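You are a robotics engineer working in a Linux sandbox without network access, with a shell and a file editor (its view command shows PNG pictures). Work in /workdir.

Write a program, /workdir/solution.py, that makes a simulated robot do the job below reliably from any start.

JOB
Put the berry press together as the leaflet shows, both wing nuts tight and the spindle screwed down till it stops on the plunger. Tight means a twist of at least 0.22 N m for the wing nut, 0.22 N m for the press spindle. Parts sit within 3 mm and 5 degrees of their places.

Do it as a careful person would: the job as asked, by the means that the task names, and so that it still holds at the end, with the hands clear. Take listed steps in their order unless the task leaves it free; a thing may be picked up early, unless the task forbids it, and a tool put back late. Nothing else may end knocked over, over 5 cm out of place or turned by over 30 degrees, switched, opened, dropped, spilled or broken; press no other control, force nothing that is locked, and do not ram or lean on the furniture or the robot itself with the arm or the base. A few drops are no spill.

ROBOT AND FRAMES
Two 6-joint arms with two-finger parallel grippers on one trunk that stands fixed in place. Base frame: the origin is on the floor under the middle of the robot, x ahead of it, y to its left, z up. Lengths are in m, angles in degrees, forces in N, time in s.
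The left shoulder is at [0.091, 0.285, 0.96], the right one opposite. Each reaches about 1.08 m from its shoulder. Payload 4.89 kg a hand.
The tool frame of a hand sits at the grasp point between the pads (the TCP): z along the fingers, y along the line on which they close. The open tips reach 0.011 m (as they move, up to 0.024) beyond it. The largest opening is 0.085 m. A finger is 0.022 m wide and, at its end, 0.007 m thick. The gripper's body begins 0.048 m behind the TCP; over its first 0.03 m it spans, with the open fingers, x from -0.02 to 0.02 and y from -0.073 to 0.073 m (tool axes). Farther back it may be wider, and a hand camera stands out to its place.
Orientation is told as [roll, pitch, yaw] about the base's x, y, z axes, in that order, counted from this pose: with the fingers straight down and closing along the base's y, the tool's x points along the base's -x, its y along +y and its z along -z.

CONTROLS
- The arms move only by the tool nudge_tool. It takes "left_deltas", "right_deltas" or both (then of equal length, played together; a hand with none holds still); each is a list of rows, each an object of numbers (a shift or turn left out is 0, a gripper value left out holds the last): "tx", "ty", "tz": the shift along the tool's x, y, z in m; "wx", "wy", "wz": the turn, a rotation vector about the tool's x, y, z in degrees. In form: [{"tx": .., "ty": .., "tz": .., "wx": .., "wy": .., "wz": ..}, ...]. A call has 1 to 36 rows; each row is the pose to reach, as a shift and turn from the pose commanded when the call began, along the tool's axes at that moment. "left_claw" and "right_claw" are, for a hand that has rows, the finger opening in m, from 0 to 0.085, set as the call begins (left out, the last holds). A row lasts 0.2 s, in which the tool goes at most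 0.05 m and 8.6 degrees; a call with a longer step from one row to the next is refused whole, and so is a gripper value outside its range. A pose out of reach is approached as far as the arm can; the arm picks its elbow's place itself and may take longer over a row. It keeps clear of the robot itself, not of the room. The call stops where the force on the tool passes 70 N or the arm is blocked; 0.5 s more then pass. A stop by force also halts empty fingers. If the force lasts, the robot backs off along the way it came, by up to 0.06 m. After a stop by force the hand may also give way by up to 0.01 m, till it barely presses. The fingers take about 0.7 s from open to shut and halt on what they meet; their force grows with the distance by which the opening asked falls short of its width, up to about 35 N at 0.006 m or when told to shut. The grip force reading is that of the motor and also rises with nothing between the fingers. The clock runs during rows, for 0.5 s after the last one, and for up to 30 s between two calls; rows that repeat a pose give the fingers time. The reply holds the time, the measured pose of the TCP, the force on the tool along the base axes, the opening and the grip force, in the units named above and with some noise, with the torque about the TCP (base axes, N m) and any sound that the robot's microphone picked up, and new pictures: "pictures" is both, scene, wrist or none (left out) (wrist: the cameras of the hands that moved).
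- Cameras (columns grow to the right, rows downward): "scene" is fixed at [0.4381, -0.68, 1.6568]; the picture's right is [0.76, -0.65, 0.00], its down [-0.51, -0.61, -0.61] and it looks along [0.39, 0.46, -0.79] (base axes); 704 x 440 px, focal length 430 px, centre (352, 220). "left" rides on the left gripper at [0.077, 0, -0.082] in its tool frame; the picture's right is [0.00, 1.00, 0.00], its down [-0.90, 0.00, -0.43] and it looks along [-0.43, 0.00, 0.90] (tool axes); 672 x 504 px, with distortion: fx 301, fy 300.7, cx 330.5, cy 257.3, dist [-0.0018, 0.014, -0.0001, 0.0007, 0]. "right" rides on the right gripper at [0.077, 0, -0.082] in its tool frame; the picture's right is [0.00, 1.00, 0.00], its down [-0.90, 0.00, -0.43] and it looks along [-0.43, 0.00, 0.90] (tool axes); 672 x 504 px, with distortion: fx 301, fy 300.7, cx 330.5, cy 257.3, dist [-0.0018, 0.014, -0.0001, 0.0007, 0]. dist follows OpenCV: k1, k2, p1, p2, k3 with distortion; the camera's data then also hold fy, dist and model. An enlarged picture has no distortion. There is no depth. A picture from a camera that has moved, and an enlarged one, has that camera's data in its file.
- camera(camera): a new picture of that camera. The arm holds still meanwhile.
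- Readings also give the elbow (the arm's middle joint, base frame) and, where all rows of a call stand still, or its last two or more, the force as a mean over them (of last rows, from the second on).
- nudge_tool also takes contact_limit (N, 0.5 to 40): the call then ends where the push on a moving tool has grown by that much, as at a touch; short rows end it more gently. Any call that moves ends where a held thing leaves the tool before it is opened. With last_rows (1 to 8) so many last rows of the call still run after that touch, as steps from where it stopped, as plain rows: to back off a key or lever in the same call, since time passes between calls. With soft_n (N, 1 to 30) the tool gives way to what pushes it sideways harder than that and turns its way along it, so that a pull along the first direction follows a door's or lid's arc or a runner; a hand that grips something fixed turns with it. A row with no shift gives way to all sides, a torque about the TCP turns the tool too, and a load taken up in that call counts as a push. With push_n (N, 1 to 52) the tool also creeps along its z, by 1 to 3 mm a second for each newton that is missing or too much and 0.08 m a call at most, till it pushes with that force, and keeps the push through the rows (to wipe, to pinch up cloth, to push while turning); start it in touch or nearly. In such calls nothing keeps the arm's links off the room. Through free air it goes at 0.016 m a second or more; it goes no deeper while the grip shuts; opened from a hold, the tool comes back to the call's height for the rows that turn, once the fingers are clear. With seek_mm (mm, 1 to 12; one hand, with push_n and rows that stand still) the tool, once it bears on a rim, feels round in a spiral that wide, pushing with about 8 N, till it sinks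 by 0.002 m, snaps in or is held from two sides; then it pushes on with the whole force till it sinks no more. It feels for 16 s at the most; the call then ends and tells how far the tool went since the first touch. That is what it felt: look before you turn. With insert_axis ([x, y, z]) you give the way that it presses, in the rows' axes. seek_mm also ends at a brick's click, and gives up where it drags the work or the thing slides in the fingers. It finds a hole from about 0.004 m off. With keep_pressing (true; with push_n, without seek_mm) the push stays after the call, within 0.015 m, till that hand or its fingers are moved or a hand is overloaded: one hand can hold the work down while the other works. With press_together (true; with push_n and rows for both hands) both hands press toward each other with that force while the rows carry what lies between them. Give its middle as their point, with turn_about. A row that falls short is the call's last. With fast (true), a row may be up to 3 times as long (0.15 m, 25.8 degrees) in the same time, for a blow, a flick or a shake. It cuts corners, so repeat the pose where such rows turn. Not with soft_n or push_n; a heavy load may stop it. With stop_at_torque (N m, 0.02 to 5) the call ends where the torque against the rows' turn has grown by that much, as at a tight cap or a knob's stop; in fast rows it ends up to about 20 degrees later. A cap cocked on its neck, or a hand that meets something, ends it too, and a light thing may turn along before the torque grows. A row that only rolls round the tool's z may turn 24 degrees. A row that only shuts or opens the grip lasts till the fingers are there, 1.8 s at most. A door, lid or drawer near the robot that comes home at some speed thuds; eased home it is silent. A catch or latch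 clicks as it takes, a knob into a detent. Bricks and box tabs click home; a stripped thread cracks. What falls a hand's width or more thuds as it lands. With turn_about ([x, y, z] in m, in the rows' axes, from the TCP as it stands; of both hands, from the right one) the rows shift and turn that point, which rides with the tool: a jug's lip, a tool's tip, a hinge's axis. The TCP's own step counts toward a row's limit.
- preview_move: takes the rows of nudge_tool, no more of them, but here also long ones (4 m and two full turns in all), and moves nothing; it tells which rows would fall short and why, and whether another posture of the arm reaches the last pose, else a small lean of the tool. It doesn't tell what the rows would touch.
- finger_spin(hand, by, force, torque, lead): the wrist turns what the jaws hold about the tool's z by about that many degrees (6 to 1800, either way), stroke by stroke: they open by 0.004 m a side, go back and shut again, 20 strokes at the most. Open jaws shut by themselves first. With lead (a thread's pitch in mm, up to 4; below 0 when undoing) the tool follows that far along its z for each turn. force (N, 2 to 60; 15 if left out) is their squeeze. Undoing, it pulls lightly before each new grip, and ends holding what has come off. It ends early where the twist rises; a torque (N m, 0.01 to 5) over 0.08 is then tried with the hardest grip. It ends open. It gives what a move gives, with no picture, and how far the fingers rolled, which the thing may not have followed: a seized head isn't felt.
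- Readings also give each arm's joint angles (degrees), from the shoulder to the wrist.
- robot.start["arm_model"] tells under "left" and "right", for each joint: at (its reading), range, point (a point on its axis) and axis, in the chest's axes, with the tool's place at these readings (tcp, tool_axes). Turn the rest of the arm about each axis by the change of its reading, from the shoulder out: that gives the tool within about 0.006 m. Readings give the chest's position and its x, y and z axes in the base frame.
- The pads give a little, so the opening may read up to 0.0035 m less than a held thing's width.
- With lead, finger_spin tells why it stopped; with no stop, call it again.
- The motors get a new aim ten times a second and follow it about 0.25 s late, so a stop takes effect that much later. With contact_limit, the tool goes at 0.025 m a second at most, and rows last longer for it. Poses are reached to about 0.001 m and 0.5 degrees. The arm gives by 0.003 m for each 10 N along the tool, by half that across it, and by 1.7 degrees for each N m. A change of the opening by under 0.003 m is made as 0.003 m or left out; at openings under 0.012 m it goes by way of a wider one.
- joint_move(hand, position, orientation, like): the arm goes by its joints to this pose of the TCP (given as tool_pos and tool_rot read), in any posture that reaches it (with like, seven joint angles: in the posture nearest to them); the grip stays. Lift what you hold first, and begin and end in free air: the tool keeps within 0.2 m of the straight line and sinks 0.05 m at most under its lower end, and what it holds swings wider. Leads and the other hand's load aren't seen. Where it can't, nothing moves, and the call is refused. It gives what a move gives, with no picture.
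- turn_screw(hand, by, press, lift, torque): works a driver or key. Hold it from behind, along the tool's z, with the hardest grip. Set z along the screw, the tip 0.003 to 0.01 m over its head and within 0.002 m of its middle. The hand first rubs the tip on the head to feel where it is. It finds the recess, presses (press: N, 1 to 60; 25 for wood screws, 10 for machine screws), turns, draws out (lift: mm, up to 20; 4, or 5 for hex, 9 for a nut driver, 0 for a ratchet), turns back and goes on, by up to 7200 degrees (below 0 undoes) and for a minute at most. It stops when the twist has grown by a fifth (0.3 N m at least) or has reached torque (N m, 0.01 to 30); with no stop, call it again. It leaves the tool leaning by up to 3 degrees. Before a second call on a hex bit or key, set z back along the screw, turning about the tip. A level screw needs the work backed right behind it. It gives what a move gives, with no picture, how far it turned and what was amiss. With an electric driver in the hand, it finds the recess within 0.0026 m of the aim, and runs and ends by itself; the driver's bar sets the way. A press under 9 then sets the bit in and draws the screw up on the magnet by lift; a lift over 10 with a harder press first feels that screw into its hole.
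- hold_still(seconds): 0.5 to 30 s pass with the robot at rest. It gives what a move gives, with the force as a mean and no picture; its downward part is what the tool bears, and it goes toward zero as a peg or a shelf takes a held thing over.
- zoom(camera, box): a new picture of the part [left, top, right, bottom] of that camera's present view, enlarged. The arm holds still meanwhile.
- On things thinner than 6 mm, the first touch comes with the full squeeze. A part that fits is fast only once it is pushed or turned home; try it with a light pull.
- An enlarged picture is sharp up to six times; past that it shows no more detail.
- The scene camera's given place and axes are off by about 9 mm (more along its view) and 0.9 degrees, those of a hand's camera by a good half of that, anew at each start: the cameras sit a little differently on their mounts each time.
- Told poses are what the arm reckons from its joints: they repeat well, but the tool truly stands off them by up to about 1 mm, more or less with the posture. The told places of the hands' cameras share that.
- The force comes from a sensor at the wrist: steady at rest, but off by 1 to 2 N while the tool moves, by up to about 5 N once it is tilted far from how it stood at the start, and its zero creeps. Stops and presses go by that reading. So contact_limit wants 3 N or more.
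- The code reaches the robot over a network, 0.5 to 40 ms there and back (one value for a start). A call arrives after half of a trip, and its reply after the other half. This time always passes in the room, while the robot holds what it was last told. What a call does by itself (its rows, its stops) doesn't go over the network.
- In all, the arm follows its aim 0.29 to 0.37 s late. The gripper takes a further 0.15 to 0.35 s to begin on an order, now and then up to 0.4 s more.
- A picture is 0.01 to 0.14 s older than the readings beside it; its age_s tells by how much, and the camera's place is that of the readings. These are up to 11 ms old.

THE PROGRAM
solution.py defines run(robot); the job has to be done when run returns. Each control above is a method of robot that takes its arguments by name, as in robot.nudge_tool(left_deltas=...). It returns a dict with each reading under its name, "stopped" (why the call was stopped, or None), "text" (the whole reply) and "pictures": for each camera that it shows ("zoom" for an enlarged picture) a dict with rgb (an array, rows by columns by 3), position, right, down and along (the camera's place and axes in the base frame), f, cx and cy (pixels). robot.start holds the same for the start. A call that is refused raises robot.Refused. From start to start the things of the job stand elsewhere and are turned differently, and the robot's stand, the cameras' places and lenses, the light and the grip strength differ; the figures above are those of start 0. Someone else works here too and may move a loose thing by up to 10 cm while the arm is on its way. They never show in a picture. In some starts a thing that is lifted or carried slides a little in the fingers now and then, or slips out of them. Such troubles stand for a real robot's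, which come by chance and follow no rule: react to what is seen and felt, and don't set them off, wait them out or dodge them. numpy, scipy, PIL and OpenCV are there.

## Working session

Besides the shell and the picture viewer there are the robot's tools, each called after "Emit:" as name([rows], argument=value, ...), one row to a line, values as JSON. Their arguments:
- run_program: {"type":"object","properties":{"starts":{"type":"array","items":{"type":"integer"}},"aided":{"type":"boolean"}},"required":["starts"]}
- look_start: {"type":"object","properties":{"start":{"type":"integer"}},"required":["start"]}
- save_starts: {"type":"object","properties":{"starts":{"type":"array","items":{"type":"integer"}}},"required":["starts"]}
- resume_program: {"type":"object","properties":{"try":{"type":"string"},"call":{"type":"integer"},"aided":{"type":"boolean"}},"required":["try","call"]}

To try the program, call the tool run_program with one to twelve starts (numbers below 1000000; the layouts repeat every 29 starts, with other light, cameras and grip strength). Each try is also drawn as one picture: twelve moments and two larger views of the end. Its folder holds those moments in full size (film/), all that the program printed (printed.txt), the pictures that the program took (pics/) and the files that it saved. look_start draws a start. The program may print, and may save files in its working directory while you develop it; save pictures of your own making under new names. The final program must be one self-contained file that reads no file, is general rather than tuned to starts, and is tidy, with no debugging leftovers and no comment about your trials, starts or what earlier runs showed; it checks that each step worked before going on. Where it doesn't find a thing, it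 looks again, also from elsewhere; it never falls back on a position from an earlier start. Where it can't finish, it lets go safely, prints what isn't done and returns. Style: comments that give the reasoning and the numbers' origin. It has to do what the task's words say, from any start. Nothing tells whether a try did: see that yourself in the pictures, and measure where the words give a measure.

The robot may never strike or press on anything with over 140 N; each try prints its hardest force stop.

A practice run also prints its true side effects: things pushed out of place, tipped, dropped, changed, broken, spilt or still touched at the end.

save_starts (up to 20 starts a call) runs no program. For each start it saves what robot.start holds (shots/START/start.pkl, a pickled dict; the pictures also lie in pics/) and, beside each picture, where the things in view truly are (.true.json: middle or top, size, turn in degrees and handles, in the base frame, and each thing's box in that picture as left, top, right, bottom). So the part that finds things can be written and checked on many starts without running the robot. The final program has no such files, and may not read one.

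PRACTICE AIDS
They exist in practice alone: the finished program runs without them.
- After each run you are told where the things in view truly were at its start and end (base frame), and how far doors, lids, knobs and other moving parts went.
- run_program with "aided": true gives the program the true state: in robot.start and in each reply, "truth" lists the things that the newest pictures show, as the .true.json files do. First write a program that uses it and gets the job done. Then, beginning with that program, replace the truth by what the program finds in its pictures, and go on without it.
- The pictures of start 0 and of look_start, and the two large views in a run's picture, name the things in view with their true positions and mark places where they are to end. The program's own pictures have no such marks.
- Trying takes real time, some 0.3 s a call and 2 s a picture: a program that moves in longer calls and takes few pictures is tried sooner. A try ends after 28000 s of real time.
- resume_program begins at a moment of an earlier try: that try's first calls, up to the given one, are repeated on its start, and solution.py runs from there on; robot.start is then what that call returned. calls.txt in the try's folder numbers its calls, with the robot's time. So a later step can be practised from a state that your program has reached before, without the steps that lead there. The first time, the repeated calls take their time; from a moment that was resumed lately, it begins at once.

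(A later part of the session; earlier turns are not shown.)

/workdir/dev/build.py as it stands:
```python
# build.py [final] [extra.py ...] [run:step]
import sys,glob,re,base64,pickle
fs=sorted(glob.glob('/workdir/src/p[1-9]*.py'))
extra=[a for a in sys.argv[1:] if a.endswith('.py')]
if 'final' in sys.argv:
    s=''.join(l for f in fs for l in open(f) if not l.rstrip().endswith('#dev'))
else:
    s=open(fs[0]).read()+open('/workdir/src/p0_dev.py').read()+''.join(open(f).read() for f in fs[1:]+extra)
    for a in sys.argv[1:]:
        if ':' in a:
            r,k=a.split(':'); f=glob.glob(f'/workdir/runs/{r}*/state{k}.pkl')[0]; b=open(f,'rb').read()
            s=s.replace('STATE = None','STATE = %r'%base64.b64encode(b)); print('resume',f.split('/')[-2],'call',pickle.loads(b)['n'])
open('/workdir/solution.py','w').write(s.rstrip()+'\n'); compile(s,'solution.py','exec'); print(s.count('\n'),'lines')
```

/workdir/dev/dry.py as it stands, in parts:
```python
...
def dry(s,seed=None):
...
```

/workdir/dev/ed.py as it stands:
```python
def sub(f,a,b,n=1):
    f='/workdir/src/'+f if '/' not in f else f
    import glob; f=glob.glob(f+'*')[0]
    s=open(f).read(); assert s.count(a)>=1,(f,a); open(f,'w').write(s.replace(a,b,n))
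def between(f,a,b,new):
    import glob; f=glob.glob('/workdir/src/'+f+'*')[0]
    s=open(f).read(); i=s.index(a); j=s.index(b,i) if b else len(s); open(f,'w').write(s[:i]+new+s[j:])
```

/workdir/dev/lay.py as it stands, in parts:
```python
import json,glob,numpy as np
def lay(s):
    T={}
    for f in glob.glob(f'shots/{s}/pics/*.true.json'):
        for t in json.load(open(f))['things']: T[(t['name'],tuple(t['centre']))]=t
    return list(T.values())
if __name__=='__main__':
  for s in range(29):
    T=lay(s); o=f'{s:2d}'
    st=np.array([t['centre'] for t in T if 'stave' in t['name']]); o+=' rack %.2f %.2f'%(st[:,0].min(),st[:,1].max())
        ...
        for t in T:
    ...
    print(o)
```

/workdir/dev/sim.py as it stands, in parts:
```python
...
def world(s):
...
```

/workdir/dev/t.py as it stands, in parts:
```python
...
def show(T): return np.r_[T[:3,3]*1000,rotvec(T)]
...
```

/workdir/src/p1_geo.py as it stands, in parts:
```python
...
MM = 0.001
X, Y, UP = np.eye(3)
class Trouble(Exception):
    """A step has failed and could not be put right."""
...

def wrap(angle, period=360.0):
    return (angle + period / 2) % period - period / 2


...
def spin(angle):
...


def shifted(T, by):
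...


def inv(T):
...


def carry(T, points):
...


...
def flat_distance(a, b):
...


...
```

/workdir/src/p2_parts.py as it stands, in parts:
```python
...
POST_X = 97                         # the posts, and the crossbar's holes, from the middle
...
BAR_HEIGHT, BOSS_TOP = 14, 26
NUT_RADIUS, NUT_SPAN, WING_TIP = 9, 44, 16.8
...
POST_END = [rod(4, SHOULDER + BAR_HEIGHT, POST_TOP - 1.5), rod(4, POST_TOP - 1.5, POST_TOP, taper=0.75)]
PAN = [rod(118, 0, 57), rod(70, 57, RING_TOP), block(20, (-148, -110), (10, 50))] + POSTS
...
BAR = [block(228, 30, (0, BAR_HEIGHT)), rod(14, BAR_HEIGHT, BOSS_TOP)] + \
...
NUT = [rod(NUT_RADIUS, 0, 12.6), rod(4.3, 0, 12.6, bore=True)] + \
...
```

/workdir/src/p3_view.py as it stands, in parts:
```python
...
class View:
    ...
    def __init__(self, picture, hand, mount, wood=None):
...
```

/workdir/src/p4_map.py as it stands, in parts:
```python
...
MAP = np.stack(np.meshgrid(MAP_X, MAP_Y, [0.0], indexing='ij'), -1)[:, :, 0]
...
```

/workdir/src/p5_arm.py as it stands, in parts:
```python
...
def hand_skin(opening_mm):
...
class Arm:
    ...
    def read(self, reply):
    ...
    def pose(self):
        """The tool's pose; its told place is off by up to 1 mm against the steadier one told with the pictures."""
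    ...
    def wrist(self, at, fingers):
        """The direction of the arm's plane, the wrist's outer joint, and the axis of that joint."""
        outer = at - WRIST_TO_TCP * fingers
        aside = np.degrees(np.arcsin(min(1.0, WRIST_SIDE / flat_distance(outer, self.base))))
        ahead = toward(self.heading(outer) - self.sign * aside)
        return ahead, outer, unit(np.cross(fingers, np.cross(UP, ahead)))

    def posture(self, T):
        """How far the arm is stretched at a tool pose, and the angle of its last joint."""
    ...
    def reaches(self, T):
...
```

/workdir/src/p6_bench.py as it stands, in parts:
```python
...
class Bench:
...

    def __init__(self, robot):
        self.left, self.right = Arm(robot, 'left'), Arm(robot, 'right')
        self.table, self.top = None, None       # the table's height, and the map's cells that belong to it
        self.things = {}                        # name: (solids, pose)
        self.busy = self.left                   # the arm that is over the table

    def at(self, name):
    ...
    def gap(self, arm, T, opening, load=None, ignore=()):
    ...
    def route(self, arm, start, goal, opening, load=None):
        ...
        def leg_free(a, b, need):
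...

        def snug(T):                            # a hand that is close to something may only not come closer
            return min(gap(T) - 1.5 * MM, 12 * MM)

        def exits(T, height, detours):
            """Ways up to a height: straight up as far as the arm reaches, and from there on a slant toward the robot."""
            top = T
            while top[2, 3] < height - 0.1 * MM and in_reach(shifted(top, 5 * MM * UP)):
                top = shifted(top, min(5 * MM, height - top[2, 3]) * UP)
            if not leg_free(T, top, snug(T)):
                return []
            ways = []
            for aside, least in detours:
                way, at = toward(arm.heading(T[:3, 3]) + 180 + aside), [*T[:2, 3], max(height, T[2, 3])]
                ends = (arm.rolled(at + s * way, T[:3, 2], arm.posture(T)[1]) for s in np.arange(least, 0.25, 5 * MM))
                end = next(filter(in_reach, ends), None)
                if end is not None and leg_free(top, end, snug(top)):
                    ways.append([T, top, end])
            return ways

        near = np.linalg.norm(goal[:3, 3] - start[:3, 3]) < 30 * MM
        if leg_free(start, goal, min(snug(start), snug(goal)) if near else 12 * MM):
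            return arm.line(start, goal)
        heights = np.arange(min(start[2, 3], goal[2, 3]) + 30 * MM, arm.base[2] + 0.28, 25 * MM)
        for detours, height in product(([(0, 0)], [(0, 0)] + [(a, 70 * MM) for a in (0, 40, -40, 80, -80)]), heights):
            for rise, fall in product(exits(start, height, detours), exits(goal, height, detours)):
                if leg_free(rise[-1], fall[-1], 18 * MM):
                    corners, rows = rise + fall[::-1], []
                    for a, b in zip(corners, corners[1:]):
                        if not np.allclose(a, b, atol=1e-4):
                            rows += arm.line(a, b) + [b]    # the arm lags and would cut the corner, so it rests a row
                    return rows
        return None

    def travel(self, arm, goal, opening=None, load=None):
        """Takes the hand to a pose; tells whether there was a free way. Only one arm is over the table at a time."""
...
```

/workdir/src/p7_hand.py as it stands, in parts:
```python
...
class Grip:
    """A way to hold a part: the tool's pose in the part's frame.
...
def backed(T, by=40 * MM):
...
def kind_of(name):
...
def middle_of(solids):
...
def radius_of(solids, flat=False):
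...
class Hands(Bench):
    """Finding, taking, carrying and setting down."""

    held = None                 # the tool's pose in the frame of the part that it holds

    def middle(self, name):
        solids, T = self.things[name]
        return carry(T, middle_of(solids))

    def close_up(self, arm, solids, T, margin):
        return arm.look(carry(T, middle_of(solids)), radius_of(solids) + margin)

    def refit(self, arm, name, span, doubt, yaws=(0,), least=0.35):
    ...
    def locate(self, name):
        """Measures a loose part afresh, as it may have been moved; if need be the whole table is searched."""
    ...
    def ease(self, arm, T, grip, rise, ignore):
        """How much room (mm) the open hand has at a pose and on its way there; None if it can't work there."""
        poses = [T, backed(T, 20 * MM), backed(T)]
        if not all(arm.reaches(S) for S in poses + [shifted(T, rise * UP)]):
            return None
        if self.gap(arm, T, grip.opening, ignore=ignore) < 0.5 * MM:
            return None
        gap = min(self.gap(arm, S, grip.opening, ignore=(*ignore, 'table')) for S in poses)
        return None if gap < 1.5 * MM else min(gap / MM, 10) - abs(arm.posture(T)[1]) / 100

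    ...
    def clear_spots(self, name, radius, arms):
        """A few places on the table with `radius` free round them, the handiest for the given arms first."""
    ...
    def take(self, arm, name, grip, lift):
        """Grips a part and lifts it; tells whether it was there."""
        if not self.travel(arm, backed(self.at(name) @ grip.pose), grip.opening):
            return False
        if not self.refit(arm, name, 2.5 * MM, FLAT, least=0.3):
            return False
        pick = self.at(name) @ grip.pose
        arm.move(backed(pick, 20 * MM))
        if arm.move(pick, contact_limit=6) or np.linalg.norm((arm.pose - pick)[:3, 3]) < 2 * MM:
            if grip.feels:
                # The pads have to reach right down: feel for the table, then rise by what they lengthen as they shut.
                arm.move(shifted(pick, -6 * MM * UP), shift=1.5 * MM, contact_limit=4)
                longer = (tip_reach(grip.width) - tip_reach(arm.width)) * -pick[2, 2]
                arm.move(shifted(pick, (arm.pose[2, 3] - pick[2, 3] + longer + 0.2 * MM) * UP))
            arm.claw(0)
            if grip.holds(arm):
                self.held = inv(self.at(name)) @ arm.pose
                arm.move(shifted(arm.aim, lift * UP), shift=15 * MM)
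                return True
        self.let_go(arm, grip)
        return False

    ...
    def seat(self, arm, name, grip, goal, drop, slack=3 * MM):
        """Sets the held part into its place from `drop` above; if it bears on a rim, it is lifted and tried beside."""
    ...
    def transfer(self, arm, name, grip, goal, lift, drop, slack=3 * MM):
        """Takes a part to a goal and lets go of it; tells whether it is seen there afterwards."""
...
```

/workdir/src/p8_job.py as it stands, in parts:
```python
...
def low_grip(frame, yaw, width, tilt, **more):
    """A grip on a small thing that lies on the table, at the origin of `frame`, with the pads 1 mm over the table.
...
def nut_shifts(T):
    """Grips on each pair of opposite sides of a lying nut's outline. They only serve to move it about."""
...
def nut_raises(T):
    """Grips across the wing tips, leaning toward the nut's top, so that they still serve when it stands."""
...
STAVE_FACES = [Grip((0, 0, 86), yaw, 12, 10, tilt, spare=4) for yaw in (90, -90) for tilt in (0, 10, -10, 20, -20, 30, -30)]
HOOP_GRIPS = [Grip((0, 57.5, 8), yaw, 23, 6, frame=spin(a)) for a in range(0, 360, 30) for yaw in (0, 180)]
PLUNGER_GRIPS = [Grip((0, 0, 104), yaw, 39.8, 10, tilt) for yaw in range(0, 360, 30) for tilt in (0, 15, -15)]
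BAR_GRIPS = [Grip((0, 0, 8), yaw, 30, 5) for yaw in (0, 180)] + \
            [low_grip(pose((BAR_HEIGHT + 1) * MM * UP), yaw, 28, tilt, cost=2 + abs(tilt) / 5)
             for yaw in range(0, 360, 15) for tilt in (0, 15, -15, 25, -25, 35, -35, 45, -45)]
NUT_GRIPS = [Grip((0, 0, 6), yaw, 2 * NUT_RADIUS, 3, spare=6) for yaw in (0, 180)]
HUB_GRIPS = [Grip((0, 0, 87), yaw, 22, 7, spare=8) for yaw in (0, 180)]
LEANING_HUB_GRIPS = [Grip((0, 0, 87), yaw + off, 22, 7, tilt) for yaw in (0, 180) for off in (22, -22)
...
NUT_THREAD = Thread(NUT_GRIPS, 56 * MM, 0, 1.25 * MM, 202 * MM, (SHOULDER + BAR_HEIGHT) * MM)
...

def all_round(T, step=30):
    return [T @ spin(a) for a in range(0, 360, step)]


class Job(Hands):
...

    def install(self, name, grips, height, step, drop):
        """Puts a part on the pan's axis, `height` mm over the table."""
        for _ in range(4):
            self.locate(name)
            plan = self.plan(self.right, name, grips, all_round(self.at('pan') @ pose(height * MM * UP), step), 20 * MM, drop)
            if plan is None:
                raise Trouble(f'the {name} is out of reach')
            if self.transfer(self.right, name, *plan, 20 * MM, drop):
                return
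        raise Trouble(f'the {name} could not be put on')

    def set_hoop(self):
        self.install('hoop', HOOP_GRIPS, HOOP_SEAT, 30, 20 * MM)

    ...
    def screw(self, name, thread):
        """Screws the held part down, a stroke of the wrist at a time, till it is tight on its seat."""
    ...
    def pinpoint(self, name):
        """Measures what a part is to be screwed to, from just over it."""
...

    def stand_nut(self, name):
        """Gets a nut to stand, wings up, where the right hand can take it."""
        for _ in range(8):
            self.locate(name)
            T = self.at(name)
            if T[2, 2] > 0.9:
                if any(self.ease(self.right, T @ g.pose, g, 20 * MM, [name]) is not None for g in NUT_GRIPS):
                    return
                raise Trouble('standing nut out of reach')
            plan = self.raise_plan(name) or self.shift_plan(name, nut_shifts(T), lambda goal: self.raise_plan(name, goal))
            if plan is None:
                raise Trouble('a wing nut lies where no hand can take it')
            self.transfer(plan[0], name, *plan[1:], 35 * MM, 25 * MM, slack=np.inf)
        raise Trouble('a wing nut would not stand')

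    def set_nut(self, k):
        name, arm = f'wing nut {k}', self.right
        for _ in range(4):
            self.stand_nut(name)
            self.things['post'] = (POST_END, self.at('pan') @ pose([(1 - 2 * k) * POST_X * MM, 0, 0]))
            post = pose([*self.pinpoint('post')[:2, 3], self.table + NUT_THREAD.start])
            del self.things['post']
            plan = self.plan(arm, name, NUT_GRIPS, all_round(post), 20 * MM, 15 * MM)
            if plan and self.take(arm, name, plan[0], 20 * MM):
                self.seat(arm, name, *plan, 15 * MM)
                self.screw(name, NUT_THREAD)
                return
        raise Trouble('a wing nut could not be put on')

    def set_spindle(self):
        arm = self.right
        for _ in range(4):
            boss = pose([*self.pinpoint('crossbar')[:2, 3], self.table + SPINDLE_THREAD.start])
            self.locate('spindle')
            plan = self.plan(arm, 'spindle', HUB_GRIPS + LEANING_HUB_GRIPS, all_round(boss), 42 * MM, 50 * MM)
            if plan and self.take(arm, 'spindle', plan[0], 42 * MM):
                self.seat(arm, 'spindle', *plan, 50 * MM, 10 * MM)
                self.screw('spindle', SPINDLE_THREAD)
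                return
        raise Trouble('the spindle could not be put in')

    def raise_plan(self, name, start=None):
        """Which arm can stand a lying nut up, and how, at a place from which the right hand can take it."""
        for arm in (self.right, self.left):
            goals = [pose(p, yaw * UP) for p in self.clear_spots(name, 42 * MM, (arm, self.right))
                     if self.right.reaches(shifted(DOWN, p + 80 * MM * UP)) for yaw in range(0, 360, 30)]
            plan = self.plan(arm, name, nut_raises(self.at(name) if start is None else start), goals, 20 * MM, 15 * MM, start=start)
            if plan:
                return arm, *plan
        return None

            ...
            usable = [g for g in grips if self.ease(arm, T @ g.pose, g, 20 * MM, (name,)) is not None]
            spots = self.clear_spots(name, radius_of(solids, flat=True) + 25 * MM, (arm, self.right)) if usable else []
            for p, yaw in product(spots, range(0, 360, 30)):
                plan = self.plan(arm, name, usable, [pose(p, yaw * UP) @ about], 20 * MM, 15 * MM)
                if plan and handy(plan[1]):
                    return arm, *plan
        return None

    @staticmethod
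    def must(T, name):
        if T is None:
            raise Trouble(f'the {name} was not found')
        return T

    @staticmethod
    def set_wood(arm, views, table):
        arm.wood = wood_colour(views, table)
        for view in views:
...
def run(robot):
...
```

```bash
cd /workdir; cp -r src src_b1; cat > /tmp/e1.py <<'EOF'
exec(open('/workdir/dev/ed.py').read())
between('p8','    def raise_plan(','    @staticmethod\n    def must','')
between('p8','    def stand_nut(','    def set_spindle(','''    def set_nut(self, k):
        name, arm = f'wing nut {k}', self.right
        post = self.at('pan') @ pose([(1 - 2 * k) * POST_X * MM, 0, 0])
        plan_for = lambda T: T[2, 2] > 0.9 and self.plan(arm, name, NUT_GRIPS, all_round(shifted(post, NUT_THREAD.start * UP)), 20 * MM, 15 * MM, start=T)
        for _ in range(4):
            self.prepare(name, plan_for)
            self.things['post'] = (POST_END, post)
            post = pose([*self.pinpoint('post')[:2, 3], self.table])
            del self.things['post']
            plan = plan_for(self.at(name))
            if plan and self.take(arm, name, plan[0], 20 * MM):
                self.seat(arm, name, *plan, 15 * MM)
                self.screw(name, NUT_THREAD)
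                return
        raise Trouble('a wing nut could not be put on')

''')
between('p8','    def install(','    def set_hoop(','''    def relay(self, name, start, handy):
        """Which arm can take a part from `start` to a place on the table for which `handy` holds, and how; or None."""
        solids = self.things[name][0]
        for (grips, rest), arm in product(ways_to_move(kind_of(name), solids, start, self.table), (self.right, self.left)):
            usable = [g for g in grips if self.ease(arm, start @ g.pose, g, LIFT, (name,)) is not None]
            for p in self.clear_spots(name, radius_of(solids, flat=True) + 20 * MM, (arm, self.right)) if usable else ():
                goals = [pose(p, yaw * UP) @ rest for yaw in range(0, 360, 30)]
                for _ in range(3):
                    plan = self.plan(arm, name, usable, goals, LIFT, DROP, start=start)
                    if plan is None:
                        break
                    if handy(plan[1]):
                        return arm, *plan
                    goals = [T for T in goals if T is not plan[1]]
        return None

    def prepare(self, name, plan_for):
        """Moves a part about the table till `plan_for` its pose finds a way to build it in; gives that plan."""
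        for _ in range(8):
            self.locate(name)
            T = self.at(name)
            plan = plan_for(T)
            if plan:
                return plan
            move = self.relay(name, T, plan_for) or self.relay(name, T, lambda S: self.relay(name, S, plan_for))
            if move is None:
                raise Trouble(f'the {kind_of(name)} lies where no hand can take it')
            self.transfer(move[0], name, *move[1:], LIFT, DROP, slack=np.inf)
        raise Trouble(f'the {kind_of(name)} could not be brought to hand')

    def install(self, name, grips, height, step, drop):
        """Puts a part on the pan's axis, `height` mm over the table."""
        goals = all_round(self.at('pan') @ pose(height * MM * UP), step)
        for _ in range(4):
            plan = self.prepare(name, lambda T: self.plan(self.right, name, grips, goals, 20 * MM, drop, start=T))
            if self.transfer(self.right, name, *plan, 20 * MM, drop):
                return
        raise Trouble(f'the {name} could not be put on')

''')
sub('p8','''def all_round(''','''LIFT, DROP = 35 * MM, 25 * MM


def ways_to_move(kind, solids, T, table):
    """Sets of grips for moving a part about the table, each with the posture in which it then rests."""
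    same = shifted(T, -carry(T, middle_of(solids)) * [1, 1, 0] - table * UP)
    if kind == 'wing nut' and T[2, 2] < 0.9:
        return [(nut_raises(T), np.eye(4)), (nut_shifts(T), same)]
    return [({'wing nut': STANDING_NUT_GRIPS, 'hoop': HOOP_GRIPS, 'plunger': PLUNGER_GRIPS, 'crossbar': BAR_GRIPS}[kind], same)]


def all_round(''')
sub('p8','''HUB_GRIPS = [Grip((0, 0, 87), yaw, 22, 7, spare=8)''','''STANDING_NUT_GRIPS = [low_grip(pose(2 * MM * UP), yaw, 2 * NUT_RADIUS, tilt, spare=6) for yaw in (0, 180) for tilt in (0, 15, -15, 30, -30)] + \\
                     [Grip((0, 0, WING_TIP), yaw, NUT_SPAN, 8, tilt, cost=2 + abs(tilt) / 5) for yaw in (90, -90) for tilt in (0, 15, -15, 30, -30, 45, -45)]
HUB_GRIPS = [Grip((0, 0, 87), yaw, 22, 7, spare=8)''')
sub('p8',"for yaw in range(0, 360, 30) for tilt in (0, 15, -15)]","for yaw in range(0, 360, 30) for tilt in (0, 15, -15, 30, -30)]")
sub('p8',"HOOP_GRIPS = [Grip((0, 57.5, 8), yaw, 23, 6, frame=spin(a)) for a in range(0, 360, 30) for yaw in (0, 180)]",
 "HOOP_GRIPS = [Grip((0, 57.5, 8), yaw, 23, 6, frame=spin(a)) for a in range(0, 360, 30) for yaw in (0, 180)] + \\\n             [low_grip(spin(a) @ pose([0, 57.5 * MM, MM]), yaw, 23, tilt, cost=4 + abs(tilt) / 5)\n              for a in range(0, 360, 30) for yaw in (0, 180) for tilt in (15, -15, 30, -30)]")
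EOF
python /tmp/e1.py; cat > /tmp/t26.py <<'EOF'
exec(open('/workdir/dev/sim.py').read())
j=world(26); T=j.at('crossbar'); a=j.right
print(show(T), show(j.at('spindle')))
res=[]
for yaw in range(0,360,5):
  for tilt in range(-55,56,5):
    for spare in (4,):
      g=low_grip(pose((BAR_HEIGHT+1)*MM*UP),yaw,28,tilt,spare=spare); S=T@g.pose
      if all(a.reaches(U) for U in (S,backed(S),shifted(S,.035*UP))):
        res.append((round(1000*min(j.gap(a,U,g.opening,ignore=('crossbar','table')) for U in (S,backed(S,.02),backed(S))),1),round(1000*j.gap(a,S,g.opening,ignore=[n for n in j.things if n not in('table',)]),1),yaw,tilt,spare))
print(sorted(res)[::-1][:14])
EOF
python /tmp/t26.py; cat dev/sim.py
```

```text
[1051. -637.  740.   -0.   -0.  -96.] [ 980. -550.  749.    0.    0.   90.]
[(np.float64(8.9), np.float64(16.5), 315, 55, 4), (np.float64(8.9), np.float64(4.4), 135, -55, 4), (np.float64(7.5), np.float64(16.7), 85, -30, 4), (np.float64(6.9), np.float64(16.7), 90, -30, 4), (np.float64(6.4), np.float64(16.7), 80, -30, 4), (np.float64(6.1), np.float64(16.7), 270, 30, 4), (np.float64(5.6), np.float64(16.7), 75, -30, 4), (np.float64(4.7), np.float64(16.7), 70, -30, 4), (np.float64(4.6), np.float64(16.7), 275, 30, 4), (np.float64(3.4), np.float64(16.7), 65, -30, 4), (np.float64(2.4), np.float64(16.5), 315, 50, 4), (np.float64(2.4), np.float64(16.5), 135, -50, 4), (np.float64(1.7), np.float64(16.7), 60, -30, 4), (np.float64(1.7), np.float64(16.6), 80, -35, 4)]
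exec(open('/workdir/dev/t.py').read())
from lay import lay
def log(*a): pass
def world(s):
    class Rb: start=pickle.load(open(f'/workdir/shots/{s}/start.pkl','rb'))
    j=Job(Rb); j.table=.74; T=lay(s); g=lambda n:[t for t in T if n in t['name']][0]
    st=np.array([t['centre'] for t in T if 'stave' in t['name']]); x0,y0=st[:,0].min(),st[:,1].max(); j.x0,j.y0=x0,y0
    j.top=(MAP[...,0]>x0-.106)&(MAP[...,1]<y0+.255)&(MAP[...,1]>y0-1.05)
    j.things['table']=([block((x0*1e3-106,1300),(y0*1e3-1050,y0*1e3+255),(-60,0))],pose([0,0,.74]))
    j.things['leaflet']=([block((x0*1e3+290,1300),(y0*1e3-590,y0*1e3-160),(0,260))],pose([0,0,.74]))
    p=g('pan'); j.things['pan']=(PAN,pose([*p['centre'][:2],.74],p['yaw']*UP)@pose([0,.0145,0]))
    j.slots=[]
    for i in(0,1):
        j.things[f'rack {i}']=(RACK,pose([x0+.12*i,y0-.095,.74],90*UP)); j.slots+=[j.at(f'rack {i}')@slot(k) for k in range(6)]
    for n,S in(('hoop',HOOP),('plunger',PLUNGER),('crossbar',BAR)): p=g(n); j.things[n]=(S,pose([*p['centre'][:2],.74],p['yaw']*UP))
    j.things['block']=(SPINDLE_BLOCK,pose([x0+.23,y0-.7,.74])); j.things['spindle']=(SPINDLE,pose([x0+.23,y0-.7,.749],90*UP))
    return j
```

```bash
cd /workdir; cat > /tmp/e2.py <<'EOF'
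exec(open('/workdir/dev/ed.py').read())
sub('p8',"for yaw in range(0, 360, 15) for tilt in (0, 15, -15, 25, -25, 35, -35, 45, -45)]","for yaw in range(0, 360, 15) for tilt in (0, 15, -15, 23, -23, 30, -30, 37, -37, 45, -45)]")
EOF
python /tmp/e2.py; grep -h "^refit" runs/019*/log.txt runs/02[2-5]*/log.txt | awk '{k=$2; q=$NF; a[k]=a[k]" "q} END{for(k in a) print k, a[k]}' | cut -c1-900; (OMP_NUM_THREADS=1 timeout 550 python dev/dry.py 26 13 24 25 > /tmp/d1.txt 2>&1 &  OMP_NUM_THREADS=1 timeout 550 python dev/dry.py 6 27 28 7 > /tmp/d2.txt 2>&1; wait); cat /tmp/d1.txt /tmp/d2.txt
```

```text
crossbar  0.82 0.72 0.72 0.76 0.73 0.75
spindle  0.7 0.22 0.72 0.66 0.73 0.66 0.7 0.7 0.72 0.63 0.71 0.77 0.75
wing  0.65 0.5 0.57 0.61 0.79 0.92 0.22 0.57 0.49 0.57 0.67 0.91 0.56 0.6 0.59 0.6 0.56 0.57 0.59 0.58 0.62 0.53 0.45 0.34 0.36 0.09 0.74 0.75 0.6 0.66 0.81 0.9 0.73 0.91 0.78 0.92 0.8 0.88 0.77 0.94 0.77 0.86 0.7 0.85 0.64
plunger  0.88 0.78
hoop  0.99 0.98
stave  0.93 0.94 0.99 0.93 1.0 0.96 1.0 0.99 0.96 0.97 1.0 0.88 0.97 0.97 0.99 0.98 0.93 0.99 0.97 0.96 0.97 0.99 0.99 0.99 0.92 0.98 0.98 0.96 1.0 0.92 0.95 0.96 0.95 0.95 0.85 0.96 0.99 0.97 0.98 0.98 0.97 0.97 0.93 0.93 0.96 0.98 0.96 0.97 0.97 0.98 0.99 0.9 0.99 0.95 0.98 0.95 0.0 0.91 0.97 0.95 0.96 1.0 1.0 0.99
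post  0.52 0.84 0.79
6 None 0 ok ++++++++++--++rh rp rc lw lw rw lw rw rw rs {'rows': 2493.0, 'calls': 260} 225s
27 None 0 ok +++++++++++-+rh rp rc lw rw lw lw rw rs {'rows': 2400.5, 'calls': 241} 207s
28 None 0 ok ++++++++++--++rh rp rc lw rw lw rw rs {'rows': 2342.5, 'calls': 235} 61s
```

```bash
cd /workdir; (OMP_NUM_THREADS=1 timeout 200 python -u dev/dry.py 26 -v > /tmp/d1.txt 2>&1 &  OMP_NUM_THREADS=1 timeout 200 python -u dev/dry.py 7 -v > /tmp/d2.txt 2>&1; wait); tail -5 /tmp/d1.txt | cut -c1-250; echo; tail -5 /tmp/d2.txt | cut -c1-250
```

```text
TRANSFER left stave 11 [870. 150. 748.   0.   0.  90.] -> [750. -40. 748.   0.   0.  90.] grip [ -0.     0.    99.99 127.28 127.28  -0.  ]
TRANSFER right stave 11 [750. -40. 748.   0.   0.  90.] -> [ 838.   -234.64  780.      0.      0.    165.  ] grip [ -0.     0.    99.99 127.28 127.28  -0.  ]
TRANSFER right hoop [ 861. -494.  740.   -0.   -0. -100.] -> [ 783.33 -219.99  868.      0.      0.    -75.  ] grip [ -57.5     0.     25.63 -127.28  127.28    0.  ]
TRANSFER right plunger [ 888. -665.  740.   -0.   -0.  -98.] -> [ 783.33 -219.99  780.      0.      0.    -45.  ] grip [ -0.    -0.   116.02 -90.   155.88   0.  ]
TRANSFER right crossbar [1051. -637.  740.   -0.   -0.  -96.] -> [ 783.33 -219.99  920.      0.      0.     15.  ] grip [  -0.     -3.71   41.67 -110.4   110.4    29.58]

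TRANSFER left wing nut 0 [1041.22  163.58  749.     86.57  -28.97  -28.97] -> [747.07 329.38 749.    86.57 -28.97 -28.97] grip [   0.51   16.95   16.17   70.88 -121.5    99.37]
TRANSFER right wing nut 0 [747.07 329.38 749.    86.57 -28.97 -28.97] -> [ 740. -440.  740.    0.    0.  120.] grip [  0.    15.84  21.38  94.15 -94.15  49.01]
TRANSFER left wing nut 1 [967.84 103.93 749.    73.41 -62.42 -62.42] -> [740. 320. 740.   0.   0.  30.] grip [  0.    15.84  21.38  94.15 -94.15  49.01]
TRANSFER right wing nut 1 [740. 320. 740.   0.   0.  30.] -> [ 740. -440.  740.    0.    0.   30.] grip [ -4.     0.    29.16   0.   150.     0.  ]
7 None 0 ok ++++++++++--++rh rp rc lw rw rw lw rw rw rs {'rows': 2514.0, 'calls': 262} 84s
```

```bash
cd /workdir; cat > /tmp/e3.py <<'EOF'
exec(open('/workdir/dev/ed.py').read())
between('p7','    def clear_spots(','    def take(','''    def clear_spots(self, name, radius, arms):
        """A few places on the table with `radius` free round them, the handiest for the given arms first."""
        room, edge, cells = (a[::5, ::5] for a in (self.room(name), self.room(*self.things), MAP + self.table * UP))
        # A small thing may skid 30 mm when a grip fails, so room is worth a longer way, most of all at the edge.
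        cost = np.max([flat_distance(cells, arm.base) for arm in arms], 0) + flat_distance(cells, self.at(name)[:3, 3]) / 8
        cost -= 1.5 * np.minimum(room - radius, 30 * MM) + 3 * np.minimum(edge - radius, 45 * MM)
        chosen = []
        for p in cells[room > radius][cost[room > radius].argsort()]:
            if all(flat_distance(p, q) > 60 * MM for q in chosen):
                chosen.append(p)
                if len(chosen) == 14:
                    break
        return chosen

''')
between('p8','    def relay(','    def install(','''    def last_moves(self, name, T, plan_for):
        """The moves (arm, grip, goal) that put a part in posture T down where `plan_for` finds a way to build it in."""
        solids, moves = self.things[name][0], []
        for (grips, rest), arm in product(ways_to_move(kind_of(name), solids, T, self.table), (self.right, self.left)):
            spots = self.clear_spots(name, radius_of(solids, flat=True) + 10 * MM, (arm, self.right))
            goals = [S for p in spots for S in (pose(p, yaw * UP) @ rest for yaw in range(0, 360, 30)) if plan_for(S)]
            moves.append((arm, grips, goals))
        return moves

    def relay(self, name, start, handy):
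        """Which arm can take a part from `start` to a place on the table for which `handy` holds, and how; or None."""
        solids = self.things[name][0]
        for (grips, rest), arm in product(ways_to_move(kind_of(name), solids, start, self.table), (self.right, self.left)):
            usable = [g for g in grips if self.ease(arm, start @ g.pose, g, LIFT, (name,)) is not None]
            for p in self.clear_spots(name, radius_of(solids, flat=True) + 10 * MM, (arm, self.right)) if usable else ():
                goals = [pose(p, yaw * UP) @ rest for yaw in range(0, 360, 30)]
                for _ in range(3):
                    plan = self.plan(arm, name, usable, goals, LIFT, DROP, start=start)
                    if plan is None:
                        break
                    if handy(plan[1]):
                        return arm, *plan
                    goals = [T for T in goals if T is not plan[1]]
        return None

    def prepare(self, name, plan_for):
        """Moves a part about the table till `plan_for` its pose finds a way to build it in; gives that plan."""
        for _ in range(8):
            self.locate(name)
            T = self.at(name)
            plan = plan_for(T)
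            if plan:
                return plan
            move = self.relay(name, T, plan_for) or self.relay(name, T, lambda S: self.relay(name, S, plan_for))
            if move is None:
                raise Trouble(f'the {kind_of(name)} lies where no hand can take it')
            self.transfer(move[0], name, *move[1:], LIFT, DROP, slack=np.inf)
        raise Trouble(f'the {kind_of(name)} could not be brought to hand')

''')
between('p8','    def last_moves(','    def relay(','')
EOF
python /tmp/e3.py; cat > /tmp/t1.py <<'EOF'
import sys; sys.argv=['x']
exec(open('/workdir/dev/dry.py').read())
import cProfile,pstats
s=26
j=world(s); j.__class__=Dry; j.done=[]; j.moves=[]
for n in ('hoop','plunger','crossbar'): del j.things[n]
j.things['pan']=(PAN,pose([.783,-.22,.74],15*UP))
rng=np.random.default_rng(s)
print([ (t['name'],t['centre']) for t in lay(s) if 'nut' in t['name']], j.x0, j.y0)
j.things['wing nut 0']=(NUT,pose([.9,.1,.74],30*UP)@pose([0,12*MM,NUT_RADIUS*MM],90*X))
print(np.round(j.clear_spots('wing nut 0',.033,(j.left,j.right)),2))
g=nut_raises(j.at('wing nut 0'))[1]; T=j.at('wing nut 0')@g.pose
print(len(hand_skin(54)))
cProfile.run('for _ in range(200): j.ease(j.left,shifted(T,[0.05,0.05,0]),g,.03,("wing nut 0",))','/tmp/prof'); pstats.Stats('/tmp/prof').sort_stats('cumtime').print_stats(14)
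EOF
OMP_NUM_THREADS=1 python /tmp/t1.py | cut -c1-170
```

```text
[] 0.75 0.15
[[ 0.69  0.    0.74]
 [ 0.81  0.    0.74]
 [ 0.81  0.06  0.74]
 [ 0.69  0.06  0.74]
 [ 0.81 -0.06  0.74]
 [ 0.69 -0.06  0.74]
 [ 0.72  0.25  0.74]
 [ 0.81  0.12  0.74]
 [ 0.69  0.12  0.74]
 [ 0.78  0.25  0.74]
 [ 0.96  0.    0.74]
 [ 0.72  0.31  0.74]
 [ 0.81  0.18  0.74]
 [ 0.96  0.06  0.74]]
1813
Thu Dec 31 03:39:44 2026    /tmp/prof

         99403 function calls in 0.048 seconds

   Ordered by: cumulative time
   List reduced from 45 to 14 due to restriction <14>

   ncalls  tottime  percall  cumtime  percall filename:lineno(function)
        1    0.000    0.000    0.048    0.048 {built-in method builtins.exec}
        1    0.000    0.000    0.048    0.048 <string>:1(<module>)
      200    0.000    0.000    0.047    0.000 <string>:1097(ease)
      200    0.000    0.000    0.042    0.000 {built-in method builtins.all}
      400    0.000    0.000    0.042    0.000 <string>:1100(<genexpr>)
      200    0.000    0.000    0.041    0.000 <string>:645(reaches)
      400    0.002    0.000    0.033    0.000 <string>:631(wrist)
      200    0.002    0.000    0.025    0.000 <string>:638(posture)
      800    0.003    0.000    0.005    0.000 <string>:76(pose)
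      400    0.001    0.000    0.004    0.000 <string>:979(backed)
```

```bash
cd /workdir; cat > /tmp/e4.py <<'EOF'
exec(open('/workdir/dev/ed.py').read())
sub('p1','''def wrap(''','''def cross(a, b):
    """For two single vectors this is many times quicker than numpy's."""
    return np.array([a[1] * b[2] - a[2] * b[1], a[2] * b[0] - a[0] * b[2], a[0] * b[1] - a[1] * b[0]])


def wrap(''')
sub('p5','np.cross(','cross(',99)
EOF
python /tmp/e4.py;  (OMP_NUM_THREADS=1 timeout 500 python dev/dry.py 26 13 24 25 6 > /tmp/d1.txt 2>&1 &  OMP_NUM_THREADS=1 timeout 500 python dev/dry.py 27 28 7 0 1 2 > /tmp/d2.txt 2>&1; wait); cat /tmp/d1.txt /tmp/d2.txt
```

```text
26 None 0 ok +++++++++++-+rh rp rc lw lw rw rw rw rw rs {'rows': 2351.5, 'calls': 249} 119s
13 None 0 ok +++++++++---+++rh rp rc lw rw lw rw rs {'rows': 2358.5, 'calls': 251} 49s
24 None 0 ok ++++++++++++rh rp rc lw rw rw rw rw rs {'rows': 2018.0, 'calls': 222} 79s
25 None 0 FAIL a wing nut could not be put on ++++++---+++---+++rh rp rc lw lw rw! rw! rw! rw! {'rows': 2467.0, 'calls': 240} 143s
27 None 0 ok +++++++++++-+rh rp rc lw rw lw rw rw rs {'rows': 2478.5, 'calls': 241} 388s
28 None 0 FAIL a wing nut could not be put on ++++++++++--++rh rp rc lw rw! rw! rw! rw! {'rows': 1974.0, 'calls': 184} 74s
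```

```bash
cd /workdir; (OMP_NUM_THREADS=1 timeout 300 python -u dev/dry.py 28 -v > /tmp/d1.txt 2>&1 &  OMP_NUM_THREADS=1 timeout 300 python -u dev/dry.py 27 -v > /tmp/d2.txt 2>&1; wait); grep -v stave /tmp/d1.txt | cut -c1-250; echo; grep -v stave /tmp/d2.txt | cut -c1-250
```

```text
TRANSFER right hoop [ 690. -408.  740.    0.    0.  104.] -> [ 760.5  -147.75  868.      0.      0.    149.  ] grip [-49.8   28.75  25.63 155.88  90.    -0.  ]
TRANSFER right plunger [ 721. -588.  740.    0.    0.  113.] -> [ 760.5  -147.75  780.      0.      0.    149.  ] grip [  0.     0.   116.02 173.87  46.59  -0.  ]
TRANSFER right crossbar [ 858. -459.  740.   -0.   -0.  -95.] -> [ 760.5  -147.75  920.     -0.     -0.    -91.  ] grip [  -0.     -0.     39.28 -127.28  127.28    0.  ]
TRANSFER left wing nut 0 [927.94 281.   749.    85.7  -32.42 -32.42] -> [670. -10. 740.   0.   0.  90.] grip [ -0.    15.84  21.38  94.15  94.15 -49.01]
no route [ 762.2   -50.76 1006.5    64.49  168.05   -0.  ] [ 670.    -10.    806.86 -127.28  127.28    0.  ]
no route [ 762.2   -50.76 1006.5    64.49  168.05   -0.  ] [ 670.    -10.    806.86 -127.28  127.28    0.  ]
no route [ 762.2   -50.76 1006.5    64.49  168.05   -0.  ] [ 670.    -10.    806.86 -127.28  127.28    0.  ]
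no route [ 762.2   -50.76 1006.5    64.49  168.05   -0.  ] [ 670.    -10.    806.86 -127.28  127.28    0.  ]
28 None 0 FAIL a wing nut could not be put on ++++++++++--++rh rp rc lw rw! rw! rw! rw! {'rows': 1974.0, 'calls': 184} 77s

DRAG [ 817.36 -206.25  812.     60.34  169.59   -0.  ] [ 772.13 -219.01  812.     60.34  169.59   -0.  ]
TRANSFER right hoop [ 704. -448.  740.    0.    0.   86.] -> [ 820.25 -205.43  868.      0.      0.    120.  ] grip [ 57.5   -0.    25.63 127.28 127.28  -0.  ]
TRANSFER right plunger [ 732. -595.  740.   -0.   -0. -109.] -> [ 820.25 -205.43  780.      0.      0.    -90.  ] grip [  -0.     -0.    116.02 -127.28  127.28    0.  ]
TRANSFER right crossbar [ 837. -672.  740.    0.    0.  -87.] -> [ 820.25 -205.43  920.      0.      0.    -90.  ] grip [ -0.     0.    26.12   0.   180.     0.  ]
TRANSFER left wing nut 0 [606.95  67.32 749.    56.84  85.84  85.84] -> [670. -90. 740.   0.   0.  60.] grip [ -0.    15.84  21.38  94.15  94.15 -49.01]
```

```bash
cd /workdir; cat > /tmp/e5.py <<'EOF'
exec(open('/workdir/dev/ed.py').read())
between('p8','    def relay(','    def install(','''    def moves(self, name, start, wanted=lambda T: True):
        """The ways (arm, grip, goal) to take a part from `start` to a wanted pose on the table, the handiest first."""
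        solids = self.things[name][0]
        for (grips, rest), arm in product(ways_to_move(kind_of(name), solids, start, self.table), (self.right, self.left)):
            usable = [g for g in grips if self.ease(arm, start @ g.pose, g, LIFT, (name,)) is not None]
            for p in self.clear_spots(name, radius_of(solids, flat=True) + 10 * MM, (arm, self.right)) if usable else ():
                goals = list(filter(wanted, (pose(p, yaw * UP) @ rest for yaw in range(0, 360, 30))))
                while goals and (plan := self.plan(arm, name, usable, goals, LIFT, DROP, start=start)):
                    yield arm, *plan
                    goals = [T for T in goals if T is not plan[1]]

    def prepare(self, name, plan_for):
        """Moves a part about the table till `plan_for` its pose finds a way to build it in; gives that plan."""
        last_move = lambda T: next(self.moves(name, T, plan_for), None)
        for _ in range(8):
            self.locate(name)
            T = self.at(name)
            if plan := plan_for(T):
                return plan
            move = last_move(T) or next((m for m in islice(self.moves(name, T), 120) if last_move(m[2])), None)
            if move is None:
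                raise Trouble(f'the {kind_of(name)} lies where no hand can take it')
            self.transfer(move[0], name, *move[1:], LIFT, DROP, slack=np.inf)
        raise Trouble(f'the {kind_of(name)} could not be brought to hand')

''')
EOF
python /tmp/e5.py; cat > /tmp/t1.py <<'EOF'
import sys; sys.argv=['x']
exec(open('/workdir/dev/dry.py').read())
j=world(28); j.__class__=Dry
for n in ('hoop','plunger'): del j.things[n]
j.things['pan']=(PAN,pose([.7605,-.14775,.74],-91*UP)); j.things['crossbar']=(BAR,pose([.7605,-.14775,.92],-91*UP))
j.things['wing nut 0']=(NUT,pose([.67,-.01,.74],90*UP))
a=j.right; S=pose([.7622,-.05076,1.0065],[64.49,168.05,0]); G=pose([.67,-.01,.80686],[-127.28,127.28,0])
print(j.x0,a.posture(S),a.posture(G))
for h in range(0,260,20): print(h,round(a.posture(shifted(G,h*MM*UP))[0],3),round(j.gap(a,shifted(G,h*MM*UP),.03)*1000,1),round(j.gap(a,shifted(S,h*MM*UP),.03)*1000,1))
EOF
OMP_NUM_THREADS=1 python /tmp/t1.py | cut -c1-170
```

```text
0.7 (np.float64(0.7404362270922209), np.float64(-60.00214521948423)) (np.float64(0.6289638610667023), np.float64(66.59834320157007))
0 0.629 21.1 30.0
20 0.632 16.2 30.0
40 0.636 9.1 30.0
60 0.64 9.1 30.0
80 0.645 12.7 30.0
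100 0.651 20.1 30.0
120 0.657 27.5 30.0
140 0.663 30.0 30.0
160 0.671 30.0 30.0
180 0.678 30.0 30.0
200 0.686 30.0 30.0
220 0.695 30.0 30.0
240 0.704 30.0 30.0
```

```bash
cd /workdir; cat > /tmp/e6.py <<'EOF'
exec(open('/workdir/dev/ed.py').read())
sub('p6','''        def snug(T):                            # a hand that is close to something may only not come closer
            return min(gap(T) - 1.5 * MM, 12 * MM)

        def exits(T, height, detours):''','''        def snug(T, need=12 * MM):              # a hand that is close to something may only not come closer
            return min(gap(T) - 1.5 * MM, need)

        def exits(T, height, need, detours):''')
sub('p6','if not leg_free(T, top, snug(T)):','if not leg_free(T, top, snug(T, need)):')
sub('p6','leg_free(top, end, snug(top)):','leg_free(top, end, snug(top, need)):')
sub('p6','''        for detours, height in product(([(0, 0)], [(0, 0)] + [(a, 70 * MM) for a in (0, 40, -40, 80, -80)]), heights):
            for rise, fall in product(exits(start, height, detours), exits(goal, height, detours)):''','''        direct, aside = [(0, 0)], [(0, 0)] + [(a, 70 * MM) for a in (0, 40, -40, 80, -80)]
        for style, height in product(((12 * MM, direct), (6 * MM, direct), (12 * MM, aside), (2 * MM, aside)), heights):
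            for rise, fall in product(exits(start, height, *style), exits(goal, height, *style)):''')
sub('p7',"        return None if gap < 1.5 * MM else min(gap / MM, 10) - abs(arm.posture(T)[1]) / 100",
"""        failures = sum(abs(T - S).max() < 0.03 for S in self.missed)
        return None if gap < 1.5 * MM else min(gap / MM, 10) - abs(arm.posture(T)[1]) / 100 - 6 * failures""")
sub('p7','''    held = None                 # the tool's pose in the frame of the part that it holds
''','''    def __init__(self, robot):
        super().__init__(robot)
        self.held = None                        # the tool's pose in the frame of the part that it holds
        self.missed = []                        # tool poses at which a grip has failed: others are tried first
''')
sub('p7','''        if not self.travel(arm, backed(self.at(name) @ grip.pose), grip.opening):
            return False
''','''        self.missed.append(self.at(name) @ grip.pose)
        if not self.travel(arm, backed(self.missed[-1]), grip.opening):
            return False
''')
sub('p7','''                self.held = inv(self.at(name)) @ arm.pose
                arm.move(shifted(arm.aim, lift''','''                self.missed.pop()
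                self.held = inv(self.at(name)) @ arm.pose
                arm.move(shifted(arm.aim, lift''')
EOF
python /tmp/e6.py;  (OMP_NUM_THREADS=1 timeout 570 python dev/dry.py 28 25 26 13 24 6 > /tmp/d1.txt 2>&1 &  OMP_NUM_THREADS=1 timeout 570 python dev/dry.py 27 7 0 1 2 3 > /tmp/d2.txt 2>&1; wait); cat /tmp/d1.txt /tmp/d2.txt
```

```text
Traceback (most recent call last):
  File "/workdir/dev/dry.py", line 49, in <module>
    if a!='-v': dry(*map(int,a.split(':')))
                ~~~^^^^^^^^^^^^^^^^^^^^^^^^
  File "/workdir/dev/dry.py", line 38, in dry
    j.draw_pan_near(); j.set_staves(); j.set_hoop(); j.set_plunger(); j.set_crossbar(); j.set_nut(0); j.set_nut(1); j.set_spindle(); j.park(j.busy)
                                                                                        ~~~~~~~~~^^^
  File "<string>", line 1572, in set_nut
  File "<string>", line 1476, in prepare
  File "<string>", line 1470, in <lambda>
TypeError: 'list' object is not callable
Traceback (most recent call last):
  File "/workdir/dev/dry.py", line 49, in <module>
    if a!='-v': dry(*map(int,a.split(':')))
                ~~~^^^^^^^^^^^^^^^^^^^^^^^^
  File "/workdir/dev/dry.py", line 38, in dry
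    j.draw_pan_near(); j.set_staves(); j.set_hoop(); j.set_plunger(); j.set_crossbar(); j.set_nut(0); j.set_nut(1); j.set_spindle(); j.park(j.busy)
                                                                                        ~~~~~~~~~^^^
  File "<string>", line 1572, in set_nut
  File "<string>", line 1476, in prepare
  File "<string>", line 1470, in <lambda>
TypeError: 'list' object is not callable
```

```bash
cd /workdir; sed -i 's/s\.moves/s.mv/g; s/j\.moves/j.mv/g' dev/dry.py; (OMP_NUM_THREADS=1 timeout 570 python dev/dry.py 28 25 26 13 24 6 > /tmp/d1.txt 2>&1 &  OMP_NUM_THREADS=1 timeout 570 python dev/dry.py 27 7 0 1 2 3 > /tmp/d2.txt 2>&1; wait); cat /tmp/d1.txt /tmp/d2.txt; python dev/build.py
```

```text
28 None 0 ok ++++++++++--++rh rp rc lw rw lw rw rs {'rows': 2414.5, 'calls': 235} 63s
25 None 0 ok ++++++---+++---+++rh rp rc lw lw rw lw rw rs {'rows': 2867.5, 'calls': 291} 86s
26 None 0 ok +++++++++++-+rh rp rc lw lw rw rw rw rw rs {'rows': 2351.5, 'calls': 249} 82s
13 None 0 ok +++++++++---+++rh rp rc lw rw lw rw rs {'rows': 2358.5, 'calls': 251} 48s
24 None 0 ok ++++++++++++rh rp rc lw rw rw rw rw rs {'rows': 2018.0, 'calls': 222} 56s
6 None 0 ok ++++++++++--++rh rp rc lw lw rw lw rw rw rs {'rows': 2469.0, 'calls': 260} 138s
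27 None 0 ok +++++++++++-+rh rp rc lw rw lw rw rw rs {'rows': 2443.5, 'calls': 241} 117s
7 None 0 ok ++++++++++--++rh rp rc lw rw rw lw rw rs {'rows': 2431.5, 'calls': 251} 72s
0 None 0 ok +++++--++--++--++-+rh rp rc lw lw rw lw rw rw rs {'rows': 3080.0, 'calls': 312} 138s
1 None 0 ok ++++++++++--++rh rp rc lw rw rw lw rw rw rs {'rows': 2579.5, 'calls': 259} 143s
2 None 0 ok +++++++++++-+rh rp rc lw rw rw rw rw rw rs {'rows': 2524.5, 'calls': 251} 78s
1646 lines
```

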